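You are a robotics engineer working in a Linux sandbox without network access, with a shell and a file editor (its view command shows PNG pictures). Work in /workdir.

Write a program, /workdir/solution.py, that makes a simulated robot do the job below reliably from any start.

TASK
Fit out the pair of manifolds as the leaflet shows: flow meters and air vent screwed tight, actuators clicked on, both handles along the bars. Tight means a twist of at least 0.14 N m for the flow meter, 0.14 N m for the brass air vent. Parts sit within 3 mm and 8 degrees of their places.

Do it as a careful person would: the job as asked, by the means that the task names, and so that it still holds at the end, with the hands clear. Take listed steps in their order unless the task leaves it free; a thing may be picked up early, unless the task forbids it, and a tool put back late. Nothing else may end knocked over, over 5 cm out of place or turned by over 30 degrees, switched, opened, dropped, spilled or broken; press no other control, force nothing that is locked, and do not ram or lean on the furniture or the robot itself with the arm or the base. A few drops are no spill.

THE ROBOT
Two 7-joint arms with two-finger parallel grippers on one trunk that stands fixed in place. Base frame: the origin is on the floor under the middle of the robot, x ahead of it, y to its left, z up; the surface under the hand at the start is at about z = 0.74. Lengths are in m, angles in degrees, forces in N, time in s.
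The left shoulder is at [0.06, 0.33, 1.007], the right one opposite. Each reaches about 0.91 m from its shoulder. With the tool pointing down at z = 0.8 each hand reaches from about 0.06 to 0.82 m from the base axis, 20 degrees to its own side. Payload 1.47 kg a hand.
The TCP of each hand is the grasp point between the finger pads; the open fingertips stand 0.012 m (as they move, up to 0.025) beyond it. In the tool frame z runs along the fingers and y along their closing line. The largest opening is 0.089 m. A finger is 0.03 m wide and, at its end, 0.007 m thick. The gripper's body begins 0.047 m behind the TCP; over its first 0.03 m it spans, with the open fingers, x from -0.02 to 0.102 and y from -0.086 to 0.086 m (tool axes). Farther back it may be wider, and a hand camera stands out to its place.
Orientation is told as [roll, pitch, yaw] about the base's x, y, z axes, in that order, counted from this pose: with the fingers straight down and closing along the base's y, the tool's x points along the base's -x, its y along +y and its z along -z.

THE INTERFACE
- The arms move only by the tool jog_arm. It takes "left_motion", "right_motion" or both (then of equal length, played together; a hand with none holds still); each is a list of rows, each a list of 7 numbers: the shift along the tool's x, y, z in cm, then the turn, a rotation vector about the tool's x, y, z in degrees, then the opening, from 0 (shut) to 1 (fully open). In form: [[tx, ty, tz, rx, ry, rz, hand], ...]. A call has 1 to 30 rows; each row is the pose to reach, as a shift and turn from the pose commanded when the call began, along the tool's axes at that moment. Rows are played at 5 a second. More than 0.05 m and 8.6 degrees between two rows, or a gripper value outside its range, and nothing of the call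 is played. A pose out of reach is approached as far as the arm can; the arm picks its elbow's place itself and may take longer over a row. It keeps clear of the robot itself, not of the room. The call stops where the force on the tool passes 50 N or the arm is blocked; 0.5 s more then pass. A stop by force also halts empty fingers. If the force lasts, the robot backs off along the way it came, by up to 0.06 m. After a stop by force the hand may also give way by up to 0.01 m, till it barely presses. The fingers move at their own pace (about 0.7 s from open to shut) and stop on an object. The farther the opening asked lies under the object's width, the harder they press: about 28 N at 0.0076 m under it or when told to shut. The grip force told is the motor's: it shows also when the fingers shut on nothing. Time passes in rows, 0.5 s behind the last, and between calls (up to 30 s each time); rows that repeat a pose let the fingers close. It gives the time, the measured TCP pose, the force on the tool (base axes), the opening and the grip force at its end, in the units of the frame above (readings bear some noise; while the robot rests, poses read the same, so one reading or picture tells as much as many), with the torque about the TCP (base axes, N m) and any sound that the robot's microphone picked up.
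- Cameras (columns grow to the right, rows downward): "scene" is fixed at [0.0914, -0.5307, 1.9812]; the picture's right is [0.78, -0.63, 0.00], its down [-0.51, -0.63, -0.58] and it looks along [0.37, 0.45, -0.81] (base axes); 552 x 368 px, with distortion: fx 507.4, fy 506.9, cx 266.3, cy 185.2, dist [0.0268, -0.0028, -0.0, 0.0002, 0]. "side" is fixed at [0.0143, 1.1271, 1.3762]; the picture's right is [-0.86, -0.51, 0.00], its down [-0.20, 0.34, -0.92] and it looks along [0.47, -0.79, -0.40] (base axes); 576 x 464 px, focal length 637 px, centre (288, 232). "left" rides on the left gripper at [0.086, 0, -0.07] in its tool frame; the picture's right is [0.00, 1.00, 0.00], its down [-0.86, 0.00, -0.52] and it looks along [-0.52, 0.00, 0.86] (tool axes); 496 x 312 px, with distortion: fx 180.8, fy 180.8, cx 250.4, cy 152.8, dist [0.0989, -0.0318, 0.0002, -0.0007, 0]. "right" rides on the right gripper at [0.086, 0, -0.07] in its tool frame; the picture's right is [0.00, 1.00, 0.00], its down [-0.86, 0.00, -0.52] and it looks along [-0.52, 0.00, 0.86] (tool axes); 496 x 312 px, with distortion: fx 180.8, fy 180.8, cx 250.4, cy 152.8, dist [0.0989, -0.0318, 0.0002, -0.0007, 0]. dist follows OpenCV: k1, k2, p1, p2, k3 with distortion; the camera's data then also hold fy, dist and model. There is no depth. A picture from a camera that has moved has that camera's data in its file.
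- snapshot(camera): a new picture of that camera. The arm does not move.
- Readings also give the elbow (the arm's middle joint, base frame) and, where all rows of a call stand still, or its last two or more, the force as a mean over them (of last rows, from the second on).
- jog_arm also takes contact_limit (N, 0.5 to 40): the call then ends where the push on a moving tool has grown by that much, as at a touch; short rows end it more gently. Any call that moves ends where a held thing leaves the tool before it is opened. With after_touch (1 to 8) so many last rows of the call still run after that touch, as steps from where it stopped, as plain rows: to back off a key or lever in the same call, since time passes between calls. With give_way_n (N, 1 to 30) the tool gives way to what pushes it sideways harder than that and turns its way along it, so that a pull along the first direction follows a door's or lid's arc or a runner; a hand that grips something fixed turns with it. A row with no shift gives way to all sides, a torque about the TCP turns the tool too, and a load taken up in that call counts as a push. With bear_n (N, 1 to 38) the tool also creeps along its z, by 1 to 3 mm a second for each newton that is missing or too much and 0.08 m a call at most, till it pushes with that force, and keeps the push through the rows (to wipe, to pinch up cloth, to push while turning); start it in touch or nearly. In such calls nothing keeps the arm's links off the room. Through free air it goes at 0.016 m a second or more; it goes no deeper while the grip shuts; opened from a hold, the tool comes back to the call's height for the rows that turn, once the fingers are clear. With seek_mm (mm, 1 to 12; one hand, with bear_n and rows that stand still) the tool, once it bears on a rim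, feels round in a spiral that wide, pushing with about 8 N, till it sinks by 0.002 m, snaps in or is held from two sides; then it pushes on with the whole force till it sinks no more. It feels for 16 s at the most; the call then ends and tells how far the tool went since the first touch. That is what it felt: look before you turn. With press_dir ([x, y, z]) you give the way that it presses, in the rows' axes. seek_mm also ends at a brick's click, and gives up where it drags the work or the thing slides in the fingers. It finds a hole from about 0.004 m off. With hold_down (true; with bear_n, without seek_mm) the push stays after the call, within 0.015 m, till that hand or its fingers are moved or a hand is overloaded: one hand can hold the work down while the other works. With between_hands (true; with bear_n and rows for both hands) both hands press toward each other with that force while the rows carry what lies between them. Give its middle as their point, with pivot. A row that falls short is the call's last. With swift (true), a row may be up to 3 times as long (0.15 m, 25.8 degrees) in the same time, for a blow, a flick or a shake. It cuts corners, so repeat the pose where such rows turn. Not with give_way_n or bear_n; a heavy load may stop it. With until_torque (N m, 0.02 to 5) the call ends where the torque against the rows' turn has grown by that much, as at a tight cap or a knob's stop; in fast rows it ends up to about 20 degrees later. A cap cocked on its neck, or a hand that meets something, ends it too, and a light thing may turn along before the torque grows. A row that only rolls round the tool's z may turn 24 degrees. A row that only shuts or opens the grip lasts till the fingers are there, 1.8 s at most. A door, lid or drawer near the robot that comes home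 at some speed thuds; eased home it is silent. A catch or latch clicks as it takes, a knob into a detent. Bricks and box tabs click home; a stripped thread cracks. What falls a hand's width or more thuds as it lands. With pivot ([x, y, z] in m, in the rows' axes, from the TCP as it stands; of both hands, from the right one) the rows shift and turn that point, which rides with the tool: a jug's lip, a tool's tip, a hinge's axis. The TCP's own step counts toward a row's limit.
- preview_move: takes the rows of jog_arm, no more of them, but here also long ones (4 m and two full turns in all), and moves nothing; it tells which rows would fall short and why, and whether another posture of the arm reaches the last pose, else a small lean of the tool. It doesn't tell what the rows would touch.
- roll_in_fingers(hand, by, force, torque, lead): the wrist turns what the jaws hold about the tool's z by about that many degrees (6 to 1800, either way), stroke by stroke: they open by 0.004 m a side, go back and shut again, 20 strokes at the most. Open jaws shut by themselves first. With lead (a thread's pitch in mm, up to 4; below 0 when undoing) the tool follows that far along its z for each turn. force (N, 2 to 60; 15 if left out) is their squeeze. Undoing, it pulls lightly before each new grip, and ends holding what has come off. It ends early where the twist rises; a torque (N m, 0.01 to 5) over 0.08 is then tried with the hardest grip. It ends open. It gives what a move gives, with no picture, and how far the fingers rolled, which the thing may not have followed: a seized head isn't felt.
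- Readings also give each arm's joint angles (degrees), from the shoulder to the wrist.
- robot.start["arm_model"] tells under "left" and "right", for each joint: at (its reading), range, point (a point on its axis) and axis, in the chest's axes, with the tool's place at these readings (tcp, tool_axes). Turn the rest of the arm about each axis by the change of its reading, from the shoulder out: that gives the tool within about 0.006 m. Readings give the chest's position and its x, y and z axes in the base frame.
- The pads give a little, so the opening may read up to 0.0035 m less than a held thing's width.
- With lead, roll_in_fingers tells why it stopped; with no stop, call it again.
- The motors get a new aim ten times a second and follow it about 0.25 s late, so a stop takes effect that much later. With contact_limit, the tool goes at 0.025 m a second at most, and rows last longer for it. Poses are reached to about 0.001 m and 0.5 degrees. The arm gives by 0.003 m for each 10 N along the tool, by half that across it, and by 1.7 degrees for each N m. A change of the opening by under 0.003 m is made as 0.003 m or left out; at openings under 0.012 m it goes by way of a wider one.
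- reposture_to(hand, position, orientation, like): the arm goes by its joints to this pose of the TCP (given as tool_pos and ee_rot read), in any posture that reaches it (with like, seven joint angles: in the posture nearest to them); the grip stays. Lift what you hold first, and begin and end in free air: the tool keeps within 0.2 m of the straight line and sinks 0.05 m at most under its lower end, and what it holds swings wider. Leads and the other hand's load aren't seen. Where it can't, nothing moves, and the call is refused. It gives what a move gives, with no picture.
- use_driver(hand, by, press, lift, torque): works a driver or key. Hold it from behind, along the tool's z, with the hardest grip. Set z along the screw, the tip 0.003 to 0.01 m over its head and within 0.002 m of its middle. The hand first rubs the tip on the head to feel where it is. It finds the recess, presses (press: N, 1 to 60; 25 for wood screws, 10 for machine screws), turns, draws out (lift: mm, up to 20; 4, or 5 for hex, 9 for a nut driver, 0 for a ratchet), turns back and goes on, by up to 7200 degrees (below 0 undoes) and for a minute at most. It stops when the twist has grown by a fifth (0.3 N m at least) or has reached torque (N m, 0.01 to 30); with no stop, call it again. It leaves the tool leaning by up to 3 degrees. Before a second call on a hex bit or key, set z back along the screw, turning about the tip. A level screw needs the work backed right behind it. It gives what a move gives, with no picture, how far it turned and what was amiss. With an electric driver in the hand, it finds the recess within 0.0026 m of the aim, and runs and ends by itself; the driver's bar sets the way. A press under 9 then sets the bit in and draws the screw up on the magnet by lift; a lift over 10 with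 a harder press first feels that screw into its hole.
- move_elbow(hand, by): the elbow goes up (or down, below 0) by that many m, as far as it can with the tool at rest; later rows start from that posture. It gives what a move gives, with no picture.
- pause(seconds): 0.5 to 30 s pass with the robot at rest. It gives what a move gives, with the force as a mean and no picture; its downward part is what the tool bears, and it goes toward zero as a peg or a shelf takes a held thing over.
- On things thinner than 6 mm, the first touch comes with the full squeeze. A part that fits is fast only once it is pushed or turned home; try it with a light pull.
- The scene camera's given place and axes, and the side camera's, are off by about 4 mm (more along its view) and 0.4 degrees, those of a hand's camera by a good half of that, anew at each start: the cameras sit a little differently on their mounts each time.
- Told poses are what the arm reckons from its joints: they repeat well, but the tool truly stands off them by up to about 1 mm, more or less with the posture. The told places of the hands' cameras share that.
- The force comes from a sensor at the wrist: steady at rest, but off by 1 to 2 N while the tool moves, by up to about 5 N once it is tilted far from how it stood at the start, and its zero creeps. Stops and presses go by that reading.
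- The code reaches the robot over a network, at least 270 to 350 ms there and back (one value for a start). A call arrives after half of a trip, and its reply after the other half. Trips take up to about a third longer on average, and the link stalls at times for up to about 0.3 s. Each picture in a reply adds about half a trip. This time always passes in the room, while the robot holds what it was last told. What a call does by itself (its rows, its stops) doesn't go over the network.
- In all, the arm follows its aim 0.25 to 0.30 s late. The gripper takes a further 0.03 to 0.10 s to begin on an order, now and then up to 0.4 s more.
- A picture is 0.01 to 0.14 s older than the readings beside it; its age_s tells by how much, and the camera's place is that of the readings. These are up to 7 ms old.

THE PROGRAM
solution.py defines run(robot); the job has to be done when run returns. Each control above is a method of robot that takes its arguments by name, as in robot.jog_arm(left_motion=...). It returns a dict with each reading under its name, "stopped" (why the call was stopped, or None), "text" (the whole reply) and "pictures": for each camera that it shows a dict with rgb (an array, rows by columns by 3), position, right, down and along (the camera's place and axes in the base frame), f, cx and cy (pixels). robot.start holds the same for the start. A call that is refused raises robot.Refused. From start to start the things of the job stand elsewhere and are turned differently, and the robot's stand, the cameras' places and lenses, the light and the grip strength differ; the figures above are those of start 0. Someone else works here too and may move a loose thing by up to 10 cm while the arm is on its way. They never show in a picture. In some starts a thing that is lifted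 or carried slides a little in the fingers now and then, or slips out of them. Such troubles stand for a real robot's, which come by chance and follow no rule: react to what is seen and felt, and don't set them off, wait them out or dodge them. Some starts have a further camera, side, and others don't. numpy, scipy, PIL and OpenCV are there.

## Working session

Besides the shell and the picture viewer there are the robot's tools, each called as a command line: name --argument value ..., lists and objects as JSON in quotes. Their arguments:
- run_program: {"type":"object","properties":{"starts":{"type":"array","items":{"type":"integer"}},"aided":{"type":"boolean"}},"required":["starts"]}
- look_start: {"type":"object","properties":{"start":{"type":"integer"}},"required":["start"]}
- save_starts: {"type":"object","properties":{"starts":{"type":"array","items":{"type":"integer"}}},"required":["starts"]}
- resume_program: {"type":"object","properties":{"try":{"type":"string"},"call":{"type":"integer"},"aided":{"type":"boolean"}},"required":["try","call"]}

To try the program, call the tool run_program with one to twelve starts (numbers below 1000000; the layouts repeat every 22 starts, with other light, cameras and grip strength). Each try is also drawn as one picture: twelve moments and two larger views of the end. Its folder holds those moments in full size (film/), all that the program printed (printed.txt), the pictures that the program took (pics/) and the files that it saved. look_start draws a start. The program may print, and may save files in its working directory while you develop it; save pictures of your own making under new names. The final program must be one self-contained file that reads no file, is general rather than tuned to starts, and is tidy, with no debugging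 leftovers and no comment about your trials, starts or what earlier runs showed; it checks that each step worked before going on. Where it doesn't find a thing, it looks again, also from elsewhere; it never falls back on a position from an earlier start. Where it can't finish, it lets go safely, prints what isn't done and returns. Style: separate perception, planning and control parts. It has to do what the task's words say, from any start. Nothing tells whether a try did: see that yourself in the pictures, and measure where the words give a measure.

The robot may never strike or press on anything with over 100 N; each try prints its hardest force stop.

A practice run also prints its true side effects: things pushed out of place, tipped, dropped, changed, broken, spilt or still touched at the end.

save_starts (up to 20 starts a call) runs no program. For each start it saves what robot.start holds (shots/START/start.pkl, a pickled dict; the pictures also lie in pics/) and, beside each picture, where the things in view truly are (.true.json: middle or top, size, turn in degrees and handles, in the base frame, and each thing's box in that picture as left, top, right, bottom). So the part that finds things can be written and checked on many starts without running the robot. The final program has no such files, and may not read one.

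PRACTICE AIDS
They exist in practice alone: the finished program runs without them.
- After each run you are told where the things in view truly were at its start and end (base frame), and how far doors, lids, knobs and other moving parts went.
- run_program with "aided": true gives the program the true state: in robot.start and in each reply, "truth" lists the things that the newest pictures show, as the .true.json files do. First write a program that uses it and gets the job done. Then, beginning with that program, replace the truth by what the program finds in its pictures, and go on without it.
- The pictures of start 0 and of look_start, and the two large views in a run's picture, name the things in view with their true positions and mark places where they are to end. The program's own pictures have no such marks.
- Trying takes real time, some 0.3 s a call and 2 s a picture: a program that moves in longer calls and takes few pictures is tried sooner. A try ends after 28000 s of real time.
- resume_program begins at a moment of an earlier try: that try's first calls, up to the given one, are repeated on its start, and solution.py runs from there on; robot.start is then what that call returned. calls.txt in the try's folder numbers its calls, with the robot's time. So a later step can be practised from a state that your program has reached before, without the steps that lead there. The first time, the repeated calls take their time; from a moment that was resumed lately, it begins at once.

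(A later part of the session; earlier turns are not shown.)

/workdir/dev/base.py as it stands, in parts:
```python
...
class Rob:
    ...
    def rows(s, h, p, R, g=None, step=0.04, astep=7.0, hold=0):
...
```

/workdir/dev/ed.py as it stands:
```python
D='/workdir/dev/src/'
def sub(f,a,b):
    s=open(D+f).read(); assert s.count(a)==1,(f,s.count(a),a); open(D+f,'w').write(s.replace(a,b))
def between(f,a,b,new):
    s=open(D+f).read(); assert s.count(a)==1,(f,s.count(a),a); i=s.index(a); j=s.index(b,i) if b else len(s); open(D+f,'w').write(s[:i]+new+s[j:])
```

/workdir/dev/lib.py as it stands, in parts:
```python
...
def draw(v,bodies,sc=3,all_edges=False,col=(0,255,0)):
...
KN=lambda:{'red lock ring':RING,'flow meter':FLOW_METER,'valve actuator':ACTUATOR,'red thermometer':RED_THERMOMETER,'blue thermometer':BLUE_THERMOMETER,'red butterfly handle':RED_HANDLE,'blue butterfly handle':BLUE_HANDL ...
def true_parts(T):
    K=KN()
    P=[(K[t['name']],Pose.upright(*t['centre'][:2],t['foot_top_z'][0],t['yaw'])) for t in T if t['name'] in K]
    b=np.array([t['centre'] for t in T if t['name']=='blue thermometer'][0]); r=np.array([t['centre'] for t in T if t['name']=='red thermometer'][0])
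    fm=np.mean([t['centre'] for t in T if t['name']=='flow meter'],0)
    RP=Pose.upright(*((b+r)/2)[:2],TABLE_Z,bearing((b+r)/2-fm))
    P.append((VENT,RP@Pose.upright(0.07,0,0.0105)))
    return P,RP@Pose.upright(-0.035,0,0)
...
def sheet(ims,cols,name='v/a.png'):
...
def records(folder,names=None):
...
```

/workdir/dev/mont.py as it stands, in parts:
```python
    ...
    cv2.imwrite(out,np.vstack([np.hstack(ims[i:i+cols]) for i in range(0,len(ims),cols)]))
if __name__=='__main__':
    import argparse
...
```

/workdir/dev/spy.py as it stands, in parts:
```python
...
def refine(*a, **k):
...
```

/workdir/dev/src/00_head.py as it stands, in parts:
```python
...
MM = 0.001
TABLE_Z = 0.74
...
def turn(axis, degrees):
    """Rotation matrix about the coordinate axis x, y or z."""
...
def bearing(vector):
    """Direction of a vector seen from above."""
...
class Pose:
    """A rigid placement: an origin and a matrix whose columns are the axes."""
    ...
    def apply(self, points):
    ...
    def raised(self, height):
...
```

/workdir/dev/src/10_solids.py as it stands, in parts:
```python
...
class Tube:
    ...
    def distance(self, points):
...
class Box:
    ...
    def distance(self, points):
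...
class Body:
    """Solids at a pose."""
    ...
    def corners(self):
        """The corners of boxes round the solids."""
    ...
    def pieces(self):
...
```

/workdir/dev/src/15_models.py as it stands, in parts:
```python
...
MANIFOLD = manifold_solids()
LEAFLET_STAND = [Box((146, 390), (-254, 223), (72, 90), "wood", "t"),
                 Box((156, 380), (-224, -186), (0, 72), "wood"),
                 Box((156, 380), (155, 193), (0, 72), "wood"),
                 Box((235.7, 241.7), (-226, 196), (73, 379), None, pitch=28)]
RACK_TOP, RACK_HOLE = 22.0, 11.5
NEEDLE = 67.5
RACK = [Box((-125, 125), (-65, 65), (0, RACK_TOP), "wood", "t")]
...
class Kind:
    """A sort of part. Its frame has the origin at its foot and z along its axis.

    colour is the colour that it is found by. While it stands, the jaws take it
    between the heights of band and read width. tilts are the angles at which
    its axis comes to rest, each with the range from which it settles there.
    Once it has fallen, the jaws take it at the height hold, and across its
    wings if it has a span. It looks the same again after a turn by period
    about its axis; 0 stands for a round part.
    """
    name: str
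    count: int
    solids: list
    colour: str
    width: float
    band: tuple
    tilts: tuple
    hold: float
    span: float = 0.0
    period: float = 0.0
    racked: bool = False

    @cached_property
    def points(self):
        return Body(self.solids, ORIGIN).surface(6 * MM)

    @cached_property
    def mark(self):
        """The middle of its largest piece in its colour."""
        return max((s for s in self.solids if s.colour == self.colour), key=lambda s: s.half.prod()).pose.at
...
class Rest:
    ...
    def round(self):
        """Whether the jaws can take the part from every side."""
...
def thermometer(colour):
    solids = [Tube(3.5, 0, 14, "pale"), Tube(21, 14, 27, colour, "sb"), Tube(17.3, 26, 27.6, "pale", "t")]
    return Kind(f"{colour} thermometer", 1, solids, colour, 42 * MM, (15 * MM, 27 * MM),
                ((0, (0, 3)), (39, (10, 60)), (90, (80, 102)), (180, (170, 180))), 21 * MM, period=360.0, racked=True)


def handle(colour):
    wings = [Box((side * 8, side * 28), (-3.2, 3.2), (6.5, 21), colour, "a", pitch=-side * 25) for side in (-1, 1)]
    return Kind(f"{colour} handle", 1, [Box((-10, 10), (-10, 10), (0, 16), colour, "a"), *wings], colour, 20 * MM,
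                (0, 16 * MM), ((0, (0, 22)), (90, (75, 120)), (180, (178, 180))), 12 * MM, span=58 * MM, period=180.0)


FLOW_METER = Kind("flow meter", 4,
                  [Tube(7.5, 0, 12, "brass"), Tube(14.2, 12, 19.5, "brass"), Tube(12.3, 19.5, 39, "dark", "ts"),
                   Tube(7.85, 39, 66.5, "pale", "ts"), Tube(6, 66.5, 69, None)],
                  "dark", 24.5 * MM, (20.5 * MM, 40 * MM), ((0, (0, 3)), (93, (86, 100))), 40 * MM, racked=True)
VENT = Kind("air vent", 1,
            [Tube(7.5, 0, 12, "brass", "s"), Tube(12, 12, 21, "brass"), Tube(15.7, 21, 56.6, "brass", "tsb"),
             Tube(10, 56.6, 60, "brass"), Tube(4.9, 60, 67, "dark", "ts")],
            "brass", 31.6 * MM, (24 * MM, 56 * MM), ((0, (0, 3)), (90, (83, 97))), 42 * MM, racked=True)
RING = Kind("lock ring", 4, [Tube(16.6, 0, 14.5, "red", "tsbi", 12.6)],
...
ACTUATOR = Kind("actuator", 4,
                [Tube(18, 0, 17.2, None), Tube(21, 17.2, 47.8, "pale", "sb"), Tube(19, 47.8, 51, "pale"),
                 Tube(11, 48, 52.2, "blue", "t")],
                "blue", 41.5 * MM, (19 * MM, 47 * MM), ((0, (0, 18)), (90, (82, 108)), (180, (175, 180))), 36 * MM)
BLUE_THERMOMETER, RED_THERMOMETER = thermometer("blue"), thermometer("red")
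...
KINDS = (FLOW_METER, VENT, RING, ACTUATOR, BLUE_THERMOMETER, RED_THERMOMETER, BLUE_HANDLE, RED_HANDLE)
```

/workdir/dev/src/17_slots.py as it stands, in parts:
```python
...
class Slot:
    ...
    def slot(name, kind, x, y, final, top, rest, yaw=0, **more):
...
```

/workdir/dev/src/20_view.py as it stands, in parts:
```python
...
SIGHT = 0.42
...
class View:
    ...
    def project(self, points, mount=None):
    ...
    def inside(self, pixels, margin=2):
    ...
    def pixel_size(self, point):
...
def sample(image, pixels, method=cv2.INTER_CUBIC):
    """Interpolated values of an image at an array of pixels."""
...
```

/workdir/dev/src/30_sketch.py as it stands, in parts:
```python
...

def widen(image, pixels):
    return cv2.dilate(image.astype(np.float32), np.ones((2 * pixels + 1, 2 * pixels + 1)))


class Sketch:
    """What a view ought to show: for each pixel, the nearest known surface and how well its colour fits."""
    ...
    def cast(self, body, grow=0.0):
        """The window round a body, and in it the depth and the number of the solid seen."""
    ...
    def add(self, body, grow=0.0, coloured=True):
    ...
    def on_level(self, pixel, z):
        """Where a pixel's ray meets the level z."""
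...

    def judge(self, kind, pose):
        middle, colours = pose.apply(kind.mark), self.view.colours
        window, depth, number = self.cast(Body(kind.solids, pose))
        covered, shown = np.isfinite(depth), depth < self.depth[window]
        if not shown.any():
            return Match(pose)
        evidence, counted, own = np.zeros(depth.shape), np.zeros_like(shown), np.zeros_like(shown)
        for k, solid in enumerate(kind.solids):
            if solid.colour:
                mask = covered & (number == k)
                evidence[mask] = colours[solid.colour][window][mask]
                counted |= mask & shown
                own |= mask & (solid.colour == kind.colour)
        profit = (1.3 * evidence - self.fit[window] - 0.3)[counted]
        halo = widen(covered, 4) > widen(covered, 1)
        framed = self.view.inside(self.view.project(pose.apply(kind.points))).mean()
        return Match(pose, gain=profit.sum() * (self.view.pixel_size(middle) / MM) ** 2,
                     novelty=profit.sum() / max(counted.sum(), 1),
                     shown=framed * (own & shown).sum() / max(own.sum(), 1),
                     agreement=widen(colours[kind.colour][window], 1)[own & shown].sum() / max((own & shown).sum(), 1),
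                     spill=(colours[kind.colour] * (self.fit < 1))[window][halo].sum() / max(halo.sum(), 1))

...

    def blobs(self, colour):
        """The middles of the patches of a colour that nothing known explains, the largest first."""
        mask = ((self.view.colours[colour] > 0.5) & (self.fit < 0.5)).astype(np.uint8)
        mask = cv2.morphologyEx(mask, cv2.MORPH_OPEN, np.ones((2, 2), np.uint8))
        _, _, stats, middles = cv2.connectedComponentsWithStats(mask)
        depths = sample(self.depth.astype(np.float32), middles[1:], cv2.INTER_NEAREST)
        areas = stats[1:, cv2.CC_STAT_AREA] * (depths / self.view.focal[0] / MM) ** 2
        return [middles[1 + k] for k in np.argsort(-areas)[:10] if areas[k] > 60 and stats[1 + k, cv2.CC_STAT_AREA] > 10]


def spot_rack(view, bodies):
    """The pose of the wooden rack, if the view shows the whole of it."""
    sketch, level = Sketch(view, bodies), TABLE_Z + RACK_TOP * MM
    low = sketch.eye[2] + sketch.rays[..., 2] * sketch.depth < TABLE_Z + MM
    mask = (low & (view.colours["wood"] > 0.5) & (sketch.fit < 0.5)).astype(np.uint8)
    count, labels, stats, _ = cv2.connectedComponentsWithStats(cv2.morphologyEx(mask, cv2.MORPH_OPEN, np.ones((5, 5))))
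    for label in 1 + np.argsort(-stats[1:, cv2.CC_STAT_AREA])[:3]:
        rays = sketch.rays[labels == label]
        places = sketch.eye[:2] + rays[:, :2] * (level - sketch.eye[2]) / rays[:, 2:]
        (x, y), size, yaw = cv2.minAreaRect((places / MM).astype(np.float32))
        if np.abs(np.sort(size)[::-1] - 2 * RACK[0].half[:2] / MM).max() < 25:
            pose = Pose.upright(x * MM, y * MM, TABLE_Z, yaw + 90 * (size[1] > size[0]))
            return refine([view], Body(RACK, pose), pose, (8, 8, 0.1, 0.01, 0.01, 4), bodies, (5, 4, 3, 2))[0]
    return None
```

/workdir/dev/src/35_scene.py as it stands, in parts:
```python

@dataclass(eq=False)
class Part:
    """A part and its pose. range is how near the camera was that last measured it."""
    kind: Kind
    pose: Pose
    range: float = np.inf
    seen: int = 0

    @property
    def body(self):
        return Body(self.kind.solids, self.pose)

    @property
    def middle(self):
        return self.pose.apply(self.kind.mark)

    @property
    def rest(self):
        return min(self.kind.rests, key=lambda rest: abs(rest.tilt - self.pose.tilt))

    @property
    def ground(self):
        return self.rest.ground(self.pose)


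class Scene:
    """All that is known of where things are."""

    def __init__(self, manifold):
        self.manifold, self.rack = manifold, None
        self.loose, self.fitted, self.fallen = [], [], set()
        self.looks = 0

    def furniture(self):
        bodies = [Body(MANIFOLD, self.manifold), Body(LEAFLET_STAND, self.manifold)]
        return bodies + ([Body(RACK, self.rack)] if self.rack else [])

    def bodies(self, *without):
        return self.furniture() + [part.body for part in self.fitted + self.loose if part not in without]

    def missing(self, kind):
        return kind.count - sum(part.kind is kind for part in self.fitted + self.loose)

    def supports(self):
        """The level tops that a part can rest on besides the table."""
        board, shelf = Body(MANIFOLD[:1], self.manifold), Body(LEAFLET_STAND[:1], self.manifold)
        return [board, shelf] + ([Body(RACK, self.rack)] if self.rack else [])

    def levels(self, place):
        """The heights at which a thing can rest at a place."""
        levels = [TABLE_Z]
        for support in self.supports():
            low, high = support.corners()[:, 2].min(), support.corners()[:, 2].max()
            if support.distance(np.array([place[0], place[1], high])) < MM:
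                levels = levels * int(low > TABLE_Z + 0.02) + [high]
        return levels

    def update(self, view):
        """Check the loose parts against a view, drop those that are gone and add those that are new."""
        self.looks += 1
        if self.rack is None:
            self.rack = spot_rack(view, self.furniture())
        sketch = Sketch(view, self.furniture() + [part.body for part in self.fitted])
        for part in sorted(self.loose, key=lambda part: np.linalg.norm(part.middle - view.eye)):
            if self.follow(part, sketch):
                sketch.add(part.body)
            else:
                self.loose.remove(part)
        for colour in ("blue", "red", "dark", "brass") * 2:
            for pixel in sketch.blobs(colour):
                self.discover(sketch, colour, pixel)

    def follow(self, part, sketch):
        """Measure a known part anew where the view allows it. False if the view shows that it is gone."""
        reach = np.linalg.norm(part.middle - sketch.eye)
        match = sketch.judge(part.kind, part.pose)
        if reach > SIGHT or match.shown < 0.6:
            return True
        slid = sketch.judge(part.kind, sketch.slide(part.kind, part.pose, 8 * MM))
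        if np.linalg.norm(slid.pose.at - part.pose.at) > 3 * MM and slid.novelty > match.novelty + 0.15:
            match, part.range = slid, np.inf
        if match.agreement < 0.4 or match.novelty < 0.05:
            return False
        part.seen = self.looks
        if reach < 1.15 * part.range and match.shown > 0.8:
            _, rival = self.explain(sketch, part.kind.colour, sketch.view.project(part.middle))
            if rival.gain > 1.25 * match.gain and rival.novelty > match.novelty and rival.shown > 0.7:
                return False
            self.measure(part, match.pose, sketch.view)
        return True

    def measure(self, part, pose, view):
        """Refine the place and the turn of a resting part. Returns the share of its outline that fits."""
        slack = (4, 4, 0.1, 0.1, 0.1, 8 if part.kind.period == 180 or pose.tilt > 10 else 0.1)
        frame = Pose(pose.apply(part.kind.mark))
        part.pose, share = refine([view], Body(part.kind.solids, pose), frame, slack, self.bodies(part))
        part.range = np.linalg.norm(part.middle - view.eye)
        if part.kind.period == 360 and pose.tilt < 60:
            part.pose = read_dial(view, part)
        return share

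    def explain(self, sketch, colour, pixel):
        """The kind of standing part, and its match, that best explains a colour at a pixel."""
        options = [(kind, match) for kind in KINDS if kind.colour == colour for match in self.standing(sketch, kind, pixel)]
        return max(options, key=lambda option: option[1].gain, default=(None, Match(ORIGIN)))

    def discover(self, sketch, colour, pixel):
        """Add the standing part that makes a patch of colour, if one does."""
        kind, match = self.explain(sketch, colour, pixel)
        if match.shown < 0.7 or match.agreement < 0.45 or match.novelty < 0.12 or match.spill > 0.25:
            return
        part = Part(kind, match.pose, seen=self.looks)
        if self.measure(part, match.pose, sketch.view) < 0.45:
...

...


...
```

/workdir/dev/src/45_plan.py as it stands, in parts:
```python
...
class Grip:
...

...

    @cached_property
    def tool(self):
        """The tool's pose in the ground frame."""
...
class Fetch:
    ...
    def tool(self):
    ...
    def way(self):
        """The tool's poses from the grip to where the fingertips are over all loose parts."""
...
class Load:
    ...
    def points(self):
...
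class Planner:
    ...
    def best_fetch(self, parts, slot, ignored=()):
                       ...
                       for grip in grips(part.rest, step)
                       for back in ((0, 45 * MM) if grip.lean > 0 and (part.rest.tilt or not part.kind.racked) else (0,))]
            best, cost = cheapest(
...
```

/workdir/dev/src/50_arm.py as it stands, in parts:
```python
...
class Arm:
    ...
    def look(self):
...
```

```bash
cd /workdir && cp -r dev/src dev/src_bak23 && cat > /tmp/e1.py <<'E'
exec(open('dev/ed.py').read())
f='15_models.py'
sub(f,'''    colour is the colour that it is found by. While it stands, the jaws take it
    between the heights of band and read width. tilts are the angles at which
    its axis comes to rest, each with the range from which it settles there.
    Once it has fallen, the jaws take it at the height hold, and across its
    wings if it has a span. It looks the same again after a turn by period
    about its axis; 0 stands for a round part.
''','''    colour is the colour that it is found by, unless it has fallen and has a
    flank of another one. While it stands, the jaws take it between the heights
    of band and read width. tilts are the angles at which its axis comes to
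    rest, each with the range from which it settles there. Once it has fallen,
    the jaws take it at the height hold, and across its wings if it has a span.
    It looks the same again after a turn by period about its axis; 0 stands for
    a round part. holes are its places in the rack, in millimetres.
''')
sub(f,'''    racked: bool = False
''','''    flank: str = None
    holes: tuple = ()
''')
between(f,'''    @cached_property
    def mark(self):''','''    @cached_property
    def rests''','')
sub(f,'''    @property
    def width(self):
        return self.kind.span if''','''    @property
    def colour(self):
        return self.kind.flank if self.tilt and self.kind.flank else self.kind.colour

    @cached_property
    def mark(self):
        """The middle of the part's largest piece in that colour."""
        return max((s for s in self.kind.solids if s.colour == self.colour), key=lambda s: s.half.prod()).pose.at

    @property
    def yaws(self):
        """Turns about the vertical that make the part look different."""
        upright = self.tilt in (0, 180)
        return (0,) if self.round else range(0, 180 if upright else 360, 15)

    @property
    def width(self):
        return self.kind.span if''')
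sub(f,'''21 * MM, period=360.0, racked=True)''','''21 * MM, period=360.0,
                holes=((35, -35), (35, 35)))''')
sub(f,'''((0, (0, 3)), (93, (86, 100))), 40 * MM, racked=True)''','''((0, (0, 3)), (93, (86, 100))), 40 * MM,
                  holes=tuple(product((-100, -35), (-35, 35))))''')
sub(f,'''42 * MM, racked=True)''','''42 * MM, holes=((105, 0),))''')
sub(f,'''(180, (175, 180))), 36 * MM)''','''(180, (175, 180))), 36 * MM,
                flank="pale")''')
sub(f,'''(0, 16 * MM), ((0, (0, 22))''','''(0, 16 * MM), ((0, (0, 22))''')
sub('45_plan.py','not part.kind.racked','not part.kind.holes')

f='30_sketch.py'
between(f,'''@dataclass
class Match:''','def widen','''@dataclass(eq=False)
class Part:
    """A part and its pose. range is how near the camera was that last measured it, and seen the number of that look."""
    kind: Kind
    pose: Pose
    range: float = np.inf
    seen: int = 0

    @property
    def body(self):
        return Body(self.kind.solids, self.pose)

    @property
    def rest(self):
        return min(self.kind.rests, key=lambda rest: abs(rest.tilt - self.pose.tilt))

    @property
    def middle(self):
        return self.pose.apply(self.rest.mark)

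    @property
    def ground(self):
        return self.rest.ground(self.pose)


@dataclass
class Match:
    """How a part bears out in the colours of a picture.

    gain is the area, in square millimetres, that it explains better than the
    known things do, and novelty that area's share of the whole. Of its pieces
    in its own colour, shown is the share that nothing hides and agreement the
    share that has the colour. spill is how much of that colour lies round it.
    """
    part: Part
    gain: float = 0.0
    novelty: float = 0.0
    shown: float = 0.0
    agreement: float = 0.0
    spill: float = 0.0


''')
between(f,'    def judge(self, kind, pose):','    def blobs','''    def judge(self, part):
        colours, colour = self.view.colours, part.rest.colour
        window, depth, number = self.cast(part.body)
        covered, shown = np.isfinite(depth), depth < self.depth[window]
        if not shown.any():
            return Match(part)
        evidence, counted, own = np.zeros(depth.shape), np.zeros_like(shown), np.zeros_like(shown)
        for k, solid in enumerate(part.kind.solids):
            if solid.colour:
                mask = covered & (number == k)
                evidence[mask] = colours[solid.colour][window][mask]
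                counted |= mask & shown
                own |= mask & (solid.colour == colour)
        profit = (1.3 * evidence - self.fit[window] - 0.3)[counted]
        halo = widen(covered, 4) > widen(covered, 1)
        framed = self.view.inside(self.view.project(part.pose.apply(part.kind.points))).mean()
        return Match(part, gain=profit.sum() * (self.view.pixel_size(part.middle) / MM) ** 2,
                     novelty=profit.sum() / max(counted.sum(), 1),
                     shown=framed * (own & shown).sum() / max(own.sum(), 1),
                     agreement=widen(colours[colour][window], 1)[own & shown].sum() / max((own & shown).sum(), 1),
                     spill=(colours[colour][window] * (self.fit[window] < 1))[halo].sum() / max(halo.sum(), 1))

    def slide(self, part, reach):
        """A part moved on its level, by no more than reach, to where it explains most."""
        middle = part.middle
        (rows, columns), depth, number = self.cast(part.body)
        if not np.isfinite(depth).any():
            return part
        pad = int(np.ceil(reach / self.view.pixel_size(middle)))
        window = np.s_[max(rows.start - pad, 0):rows.stop + pad, max(columns.start - pad, 0):columns.stop + pad]
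        free = self.depth[window] > np.median(depth[np.isfinite(depth)]) - 15 * MM
        gains = 0
        for k, solid in enumerate(part.kind.solids):
            if solid.colour:
                profit = (1.3 * self.view.colours[solid.colour][window] - self.fit[window] - 0.3) * free
                template = np.isfinite(depth) & (number == k)
                gains = gains + cv2.matchTemplate(profit.astype(np.float32), template.astype(np.float32), cv2.TM_CCORR)
        row, column = np.unravel_index(gains.argmax(), gains.shape)
        shift = np.array([window[1].start + column - columns.start, window[0].start + row - rows.start])
        return Part(part.kind, part.pose.moved(self.on_level(self.view.project(middle) + shift, middle[2]) - middle))

''')
sub(f,'''            return refine([view], Body(RACK, pose), pose, (8, 8, 0.1, 0.01, 0.01, 4), bodies, (5, 4, 3, 2))[0]
''','''            pose, share = refine([view], Body(RACK, pose), pose, (8, 8, 0.1, 0.01, 0.01, 4), bodies, (5, 4, 3, 2))
            if share > 0.4:
                return pose
''')
open(D+'35_scene.py','w').write('''

class Scene:
    """All that is known of where things are. fallen holds the kinds of which a part may have fallen over."""

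    def __init__(self, manifold):
        self.manifold, self.rack = manifold, None
        self.loose, self.fitted, self.fallen = [], [], set()
        self.looks, self.unread = 0, []

    def furniture(self):
        bodies = [Body(MANIFOLD, self.manifold), Body(LEAFLET_STAND, self.manifold)]
        return bodies + ([Body(RACK, self.rack)] if self.rack else [])

    def bodies(self, *without):
        return self.furniture() + [part.body for part in self.fitted + self.loose if part not in without]

    def missing(self, kind):
        return kind.count - sum(part.kind is kind for part in self.fitted + self.loose)

    def carries(self, place, level):
        """Whether there is a top at a level under a place: the table, the board, the leaflet's shelf or the rack."""
        tops = [body.pieces()[0] for body in self.furniture()]
        over = [top for top in tops if top.distance(np.array([*place[:2], top.corners()[:, 2].max()])) < MM]
        if level == TABLE_Z:
            return all(top.corners()[:, 2].min() > TABLE_Z + MM for top in over)
        return any(abs(top.corners()[:, 2].max() - level) < MM for top in over)

    def update(self, view):
        """Take in a view. It is put by while the rack is unknown, since that tells how high many parts stand."""
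        rack = spot_rack(view, self.furniture()[:2])
        if rack and (self.rack is None or np.linalg.norm(rack.at - self.rack.at) > 15 * MM):
            self.rack, self.loose = rack, [part for part in self.loose if not part.kind.holes]
        self.unread.append(view)
        while self.rack and self.unread:
            self.read(self.unread.pop(0))

    def read(self, view):
        """Check the loose parts against a view, drop those that are gone and add those that are new."""
        self.looks += 1
        sketch = Sketch(view, self.furniture() + [part.body for part in self.fitted])
        for part in sorted(self.loose, key=lambda part: np.linalg.norm(part.middle - view.eye)):
            if self.follow(part, sketch):
                sketch.add(part.body)
            else:
                self.loose.remove(part)
        holes = {tuple(way * np.array(hole)) for kind in KINDS for hole in kind.holes for way in (-1, 1)}
        for hole in sorted(holes, key=lambda hole: np.linalg.norm(self.in_rack(hole).at - view.eye)):
            self.admit(sketch, self.guess_in_rack(sketch, hole))
        for colour in ("blue", "red", "dark", "brass", "pale") * 2:
            rests = [rest for kind in KINDS for rest in kind.rests
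                     if rest.colour == colour and (kind in self.fallen or not rest.tilt)]
            for pixel in sketch.blobs(colour) if rests else ():
                self.admit(sketch, [match for rest in rests for match in self.guess_at(sketch, rest, pixel)])

    def follow(self, part, sketch):
        """Measure a known part anew where the view allows it. False if the view shows that it is gone."""
        match = sketch.judge(part)
        if np.linalg.norm(part.middle - sketch.eye) > SIGHT or match.shown < 0.6:
            return True
        found, share = self.measure(sketch.view, part, part)
        if share < 0.6:
            slid = self.measure(sketch.view, sketch.slide(part, 10 * MM), part)
            found, share = max((found, share), slid, key=lambda measured: measured[1])
        if share < (0.3 if match.agreement > 0.4 and match.novelty > 0.05 else 0.55):
            return False
        part.seen = self.looks
        moved = np.linalg.norm(found.pose.at - part.pose.at) > 3 * MM
        if share > 0.45 and match.shown > 0.8 and (moved or found.range < 1.15 * part.range):
            part.pose, part.range = found.pose, found.range
        return True

    def measure(self, view, guess, *without):
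        """A resting part with its place and its turn refined, and the share of its outline that fits."""
        slack = (4, 4, 0.1, 0.1, 0.1, 0.1 if guess.rest.round else 8)
        pose, share = refine([view], guess.body, Pose(guess.middle), slack, self.bodies(*without))
        part = Part(guess.kind, pose, np.linalg.norm(guess.middle - view.eye), self.looks)
        if part.kind.period == 360 and not part.rest.tilt:
            part.pose = read_dial(view, part)
        return part, share

    def in_rack(self, hole):
        return self.rack @ Pose(np.array([*hole, RACK_TOP - RACK_HOLE]) * MM)

    def guess_in_rack(self, sketch, hole):
        """The matches of the missing parts that may stand in a hole of the rack, which may be turned either way."""
        pose = self.in_rack(hole)
        if any(np.linalg.norm(part.pose.at - pose.at) < 15 * MM for part in self.loose):
            return []
        return [sketch.judge(Part(kind, pose)) for kind in KINDS
                if self.missing(kind) > 0 and {hole, (-hole[0], -hole[1])} & set(kind.holes)]

    def guess_at(self, sketch, rest, pixel):
        """The two best matches of a part that rests in some way on some top so as to show at a pixel."""
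        matches, mark = [], rest.pose.apply(rest.mark)
        tops = [body.pieces()[0].corners()[:, 2].max() for body in self.furniture()]
        for level in (TABLE_Z, *tops):
            middle = sketch.on_level(pixel, level + mark[2])
            if np.linalg.norm(middle - sketch.eye) < SIGHT and self.carries(middle, level):
                for axes in (turn("z", yaw) for yaw in rest.yaws):
                    part = Part(rest.kind, Pose(middle - axes @ mark, axes) @ rest.pose)
                    matches.append(sketch.judge(sketch.slide(sketch.slide(part, 20 * MM), 5 * MM)))
        return sorted(matches, key=lambda match: -match.gain)[:2]

    def admit(self, sketch, matches):
        """Add the part that fits best by its colours and its outline, if one fits at all."""
        options = []
        for match in sorted(matches, key=lambda match: -match.gain)[:5]:
            if match.shown > 0.7 and match.agreement > 0.3 and np.linalg.norm(match.part.middle - sketch.eye) < SIGHT:
                part, share = self.measure(sketch.view, match.part)
                plain = match.agreement > 0.45 and match.novelty > 0.12 and match.spill < 0.25
                if share > (0.45 if plain else 0.7):
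                    options.append((share * max(match.gain, 1), part))
        if not options:
            return
        part = max(options, key=lambda option: option[0])[1]
        if self.missing(part.kind) <= 0:
            unseen = [other for other in self.loose if other.kind is part.kind and other.seen < self.looks]
            if not unseen:
                return
            self.loose.remove(min(unseen, key=lambda other: np.linalg.norm(other.pose.at - part.pose.at)))
        self.loose.append(part)
        sketch.add(part.body)


def read_dial(view, part):
    """A thermometer's pose, turned about its axis so that x points to the top of its dial."""
    angles = np.arange(0, 360, 3)
    spokes = np.array([turn("z", angle)[:, 0] for angle in angles])[:, None] * np.arange(3, 10)[:, None] * MM
    shades = sample(view.image, view.project(part.pose.apply(spokes + [0, 0, 27.6 * MM]))).mean(1)
    other = 0 if part.kind.colour == "blue" else 2
    darkness = -cv2.GaussianBlur(np.tile(shades[:, [1, other]].mean(1), 3)[None], (0, 0), 1.5)[0, len(angles):-len(angles)]
    return part.pose @ Pose.upright(0, 0, 0, angles[darkness.argmax()] - NEEDLE)

''')
E
python /tmp/e1.py && cat > /tmp/u3.py <<'E'
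exec(open('/workdir/dev/lib.py').read())
K=KN()
def report(S,T):
    out=[]; T=[t for t in T if t['name'] in K]
    for p in S.loose:
        if p.kind is VENT: continue
        mid=p.pose.apply([0,0,p.kind.points[:,2].max()/2]); ts=[t for t in T if K[t['name']] is p.kind]
        t=min(ts,key=lambda t:np.linalg.norm(t['centre']-mid)) if ts else None
        e=np.r_[(t['centre']-mid)[:2],t['foot_top_z'][0]-p.pose.apply(p.kind.points)[:,2].min()]*1000 if t else np.full(3,99.)
        if np.abs(e).max()>3 or abs(t['tilt']-p.pose.tilt)>15: out.append((p.kind.name,np.round(e,1).tolist(),round(p.pose.tilt),round(p.range,2)))
    return out
if __name__=='__main__':
  for run in sorted(glob.glob('/workdir/runs/023*')):
    run=run.split('/')[-1]; S=None; T={}; t0=time.process_time()
    for i,(name,n,a,r,tr) in enumerate(records(run,['update'])):
        if i>=6: break
        if S is None: S=Scene(a[0].manifold)
        for t in tr: T[(t['name'],tuple(np.round(t['centre'],3)))]=t
        S.update(a[1])
    print(run,{k.name:S.missing(k) for k in KINDS if S.missing(k)},report(S,T.values()),'%.1fs'%(time.process_time()-t0))
E
OMP_NUM_THREADS=1 python /tmp/u3.py
```

```text
023_start22 {} [] 5.9s
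023_start23 {} [] 6.5s
023_start24 {} [] 7.6s
023_start27 {} [] 5.3s
023_start36 {} [] 5.4s
023_start38 {} [] 5.6s
023_start40 {'flow meter': 2, 'actuator': 1} [] 5.6s
023_start42 {} [('flow meter', [-3.4, -1.0, -11.1], 0, np.float64(0.26))] 6.1s
```

```bash
cd /workdir && cat > /tmp/u4.py <<'E'
exec(open('/tmp/u3.py').read().split("if __name__")[0])
ims=[]
for run,idx in (('023_start40',(0,1,2)),('023_start42',(0,1,2))):
    S=None
    for i,(name,n,a,r,tr) in enumerate(records(run,['update'])):
        if i>=6: break
        if S is None: S=Scene(a[0].manifold)
        S.update(a[1])
        if i in idx: ims.append(a[1])
    ims[-3:]=[draw(v,[p.body for p in S.loose]+S.furniture()[2:],sc=1.3) for v in ims[-3:]]
    print([(p.kind.name,np.round(p.pose.at*1000).astype(int).tolist()) for p in S.loose if p.kind in(FLOW_METER,ACTUATOR)], [np.round(t['centre'],3).tolist() for t in tr if 'actua' in t['name']])
sheet(ims,3)
E
OMP_NUM_THREADS=1 python /tmp/u4.py
```

```text
[('flow meter', [539, -354, 751]), ('flow meter', [476, -335, 751]), ('actuator', [606, 243, 740]), ('actuator', [615, 310, 740]), ('actuator', [534, 237, 740])] [[0.473, 0.145, 0.766], [0.533, 0.237, 0.766], [0.605, 0.243, 0.766], [0.614, 0.31, 0.766]]
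[('flow meter', [545, -259, 751]), ('flow meter', [530, -325, 762]), ('flow meter', [482, -243, 751]), ('flow meter', [466, -311, 751]), ('actuator', [593, 361, 740]), ('actuator', [665, 291, 740]), ('actuator', [519, 238, 740]), ('actuator', [490, 349, 740])] [[0.518, 0.239, 0.766], [0.49, 0.349, 0.766], [0.665, 0.29, 0.766], [0.593, 0.361, 0.766]]
```

View /workdir/v/a.png

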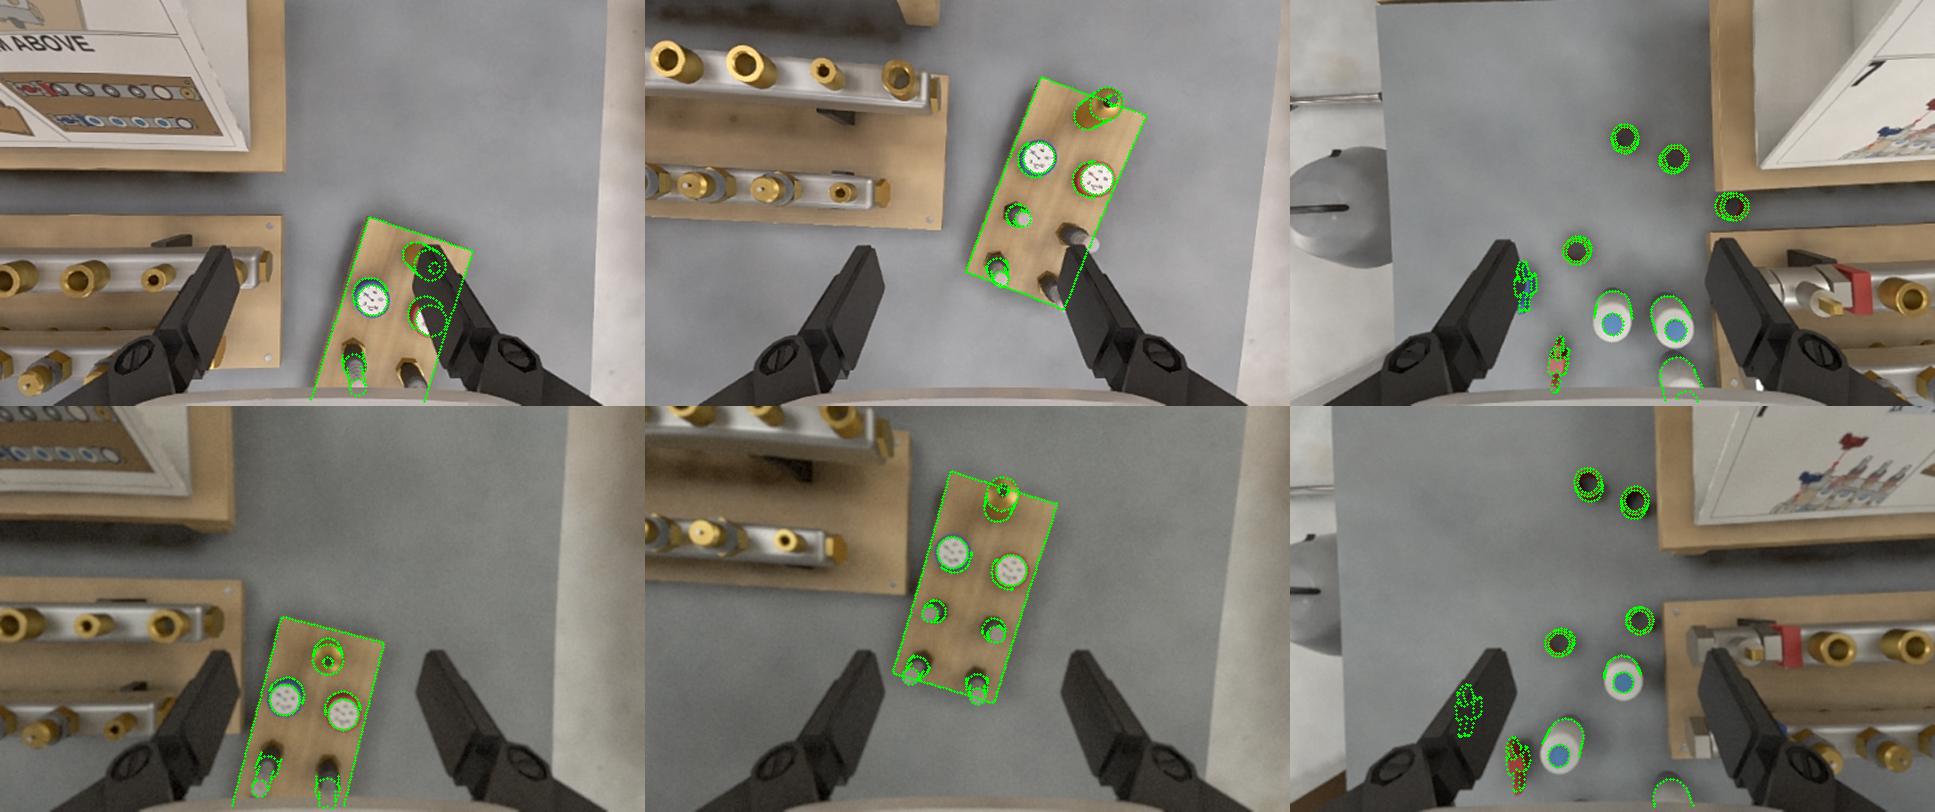

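```bash
cd /workdir && cat > /tmp/e2.py <<'E'
exec(open('dev/ed.py').read())
f='35_scene.py'
between(f,'    def carries(','    def update(','''    def tops(self):
        """The level tops besides the table's, with their heights: the board, the leaflet's shelf and the rack."""
        return [(top, top.corners()[:, 2].max()) for top in (body.pieces()[0] for body in self.furniture())]

    def levels(self, place):
        """The heights at which a thing can rest at a place."""
        over = [(top, level) for top, level in self.tops() if top.distance(np.array([*place[:2], level])) < MM]
        bare = all(top.corners()[:, 2].min() > TABLE_Z + MM for top, _ in over)
        return [TABLE_Z] * bare + [level for _, level in over]

''')
between(f,'''        matches, mark = [], rest.pose''','''                for axes in''','''        matches, mark, tops = [], rest.pose.apply(rest.mark), self.tops()
        for level in (TABLE_Z, *(level for _, level in tops)):
            sunk = RACK_HOLE * MM if level == tops[-1][1] and rest.kind.holes and not rest.tilt else 0.0
            middle = sketch.on_level(pixel, level - sunk + mark[2])
            if np.linalg.norm(middle - sketch.eye) < SIGHT and level in self.levels(middle):
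''')
open(D+'38_closeups.py','w').write('''
def sight_resting(view, part, others):
    """The pose of a part that rests between the fingers, or None if it is not there."""
    slack = (2, 2, 0.1, 0.3, 0.3, 0.01 if part.rest.round else 4)
    pose, share = refine([view], part.body, Pose(part.middle), slack, others, (4, 3, 2, 1.5))
    return pose if share > 0.33 else None


def sight_height(view, body, shifts, others):
    """The pose of a body that may be off by any of some heights in millimetres, or None if it is not there."""
    across = turn("z", bearing(view.tool.axes[:, 1]))
    options = []
    for shift in shifts:
        guess = Body(body.solids, body.pose.raised(shift * MM))
        frame = Pose(guess.corners().mean(0), across)
        pose, share = refine([view], guess, frame, (0.5, 0.5, 2, 1, 0.01, 0.01), others)
        options.append((share - 0.004 * abs(shift), pose))
    share, pose = max(options, key=lambda option: option[0])
    return pose if share > 0.3 else None


def sight_slot(view, scene, slot, *carried):
    """The manifold's pose as the outlines round one slot show it."""
    near = [s for s in MANIFOLD if np.linalg.norm(s.pose.at[:2] - slot.place.at[:2]) < 75 * MM and s.edges]
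    hiding = [Body([s for s in MANIFOLD if s not in near], scene.manifold), *scene.bodies()[1:], *carried]
    frame = scene.manifold @ slot.place
    pose, share = refine([view], Body(near, scene.manifold), frame, (1, 1, 0.1, 0.01, 0.01, 0.1), hiding)
    return pose if share > 0.3 else scene.manifold
''')
E
python /tmp/e2.py && OMP_NUM_THREADS=1 python /tmp/u3.py && cat > /tmp/t1.py <<'E'
exec(open('/workdir/dev/lib.py').read())
by={}
for run in sorted(glob.glob('/workdir/runs/023*')):
    run=run.split('/')[-1]
    for name,n,a,r,T in records(run,['is_there']):
        v,p,o=a; o=[b for b in o if b]
        opts=[]
        for shift in np.arange(-2.5,23,2.5):
            g=Body(p.kind.solids,p.pose.raised(shift*MM)); pose,sh=refine([v],g,Pose(g.corners().mean(0),turn('z',bearing(v.tool.axes[:,1]))),(0.5,0.5,2,1,0.01,0.01),o); opts.append((sh-0.004*abs(shift),(pose.at-p.pose.at)[2]*1000))
        m=Sketch(v,o).judge(p)
        by.setdefault(p.kind.name.split()[-1],[]).append((*max(opts),m.agreement,m.shown))
for k,r in by.items():
    r=np.array(r); print(k,len(r),'share',np.round(np.sort(r[:,0])[:4],2),'rise',np.round(np.percentile(r[:,1],[0,10,50,90,100]),1),'agree',np.round(np.sort(r[:,2])[:3],2),'shown',np.round(np.sort(r[:,3])[:3],2))
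E
OMP_NUM_THREADS=1 python /tmp/t1.py
```

```text
023_start22 {} [] 5.7s
023_start23 {} [] 6.5s
023_start24 {} [] 7.5s
023_start27 {} [] 5.1s
023_start36 {} [] 5.3s
023_start38 {} [] 5.7s
023_start40 {'flow meter': 2, 'actuator': 1} [] 5.9s
023_start42 {} [] 6.2s
meter 23 share [0.69 0.73 0.74 0.75] rise [-0.6 -0.4  0.5  1.3  2.2] agree [0.87 0.91 0.92] shown [1. 1. 1.]
vent 7 share [0.81 0.82 0.85 0.86] rise [-1.1 -0.9 -0.4  0.1  0.5] agree [0.94 0.94 0.95] shown [0.99 0.99 0.99]
ring 21 share [0.64 0.77 0.8  0.81] rise [-2.6 -2.  -0.4  1.3  2.5] agree [0.91 0.93 0.97] shown [0.61 0.62 0.62]
actuator 28 share [0.87 0.87 0.87 0.87] rise [-0.5  0.   0.5  1.2  1.6] agree [0.97 0.98 0.98] shown [1. 1. 1.]
thermometer 13 share [0.93 0.94 0.95 0.96] rise [-1.2 -1.1 -0.6 -0.3  0.1] agree [0.94 0.95 0.97] shown [0.88 1.   1.  ]
handle 14 share [0.46 0.76 0.77 0.77] rise [-2.7 -2.1 -1.3  2.3  7.8] agree [0.   0.91 0.94] shown [0.84 1.   1.  ]
```

```bash
cd /workdir && grep -rhoi "the commanded pose[^|]\{0,140\}" runs/*/printed.txt runs/*/calls.txt runs/*/log.txt 2>/dev/null | sed 's/[0-9.]\+/N/g' | sort | uniq -c | sort -rn | head; head -c 600 runs/023_start40/calls.txt; grep -rh "row's line" runs/*/printed.txt | head -2 | cut -c1-600
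```

```text
     46 the commanded pose is now the measured one
     15 the commanded pose now lies on the row's line, as far along as the tool got
      1 the commanded pose now lies on the row's line, as far along as the tool got 
      1 the commanded pose is now the measured one 
1 3.5 s reposture_to
2 7.2 s reposture_to
3 10.8 s jog_arm
4 11.1 s snapshot
5 16.0 s jog_arm
6 16.3 s snapshot
7 19.6 s jog_arm
8 20.0 s snapshot
9 23.7 s jog_arm
10 24.0 s snapshot
11 28.2 s jog_arm
12 28.6 s snapshot
13 31.7 s jog_arm
14 32.1 s snapshot
15 35.0 s jog_arm
16 36.1 s reposture_to
17 40.1 s jog_arm
18 40.5 s snapshot
19 44.9 s jog_arm
20 45.3 s snapshot
21 48.6 s jog_arm
22 49.0 s snapshot
23 52.7 s jog_arm
24 53.0 s snapshot
25 58.1 s jog_arm
26 58.5 s snapshot
27 62.2 s jog_arm
28 62.5 s snapshot
29 65.2 s jog_arm
30 65.6 s snapshot
31 68.8 s jog_arm
32 69.1 s snapshot
33 74.    stopped in row 3 (left hand): the force on the tool changed by as much as was asked; the commanded pose now lies on the row's line, as far along as the tool got
down           n18 t32 p [704.4 115.2 884.3] r [-0.1, 28.1, -145.1] F [-2.3, -2.7, 0.5] T [-0.09, 0.04, 0.0] o 0.0308 g 27.7 | stopped in row 2 (right hand): the force on the tool changed by as much as was asked; the commanded pose now lies on the row's line, as far along as the tool got | right joints allow a turn about the tool's z of: [190.0, -200.0] stopped in row 2 (right hand): the force on the tool changed by as much as was asked; the commanded pose now lies on the row's line, as far along as the tool got
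```

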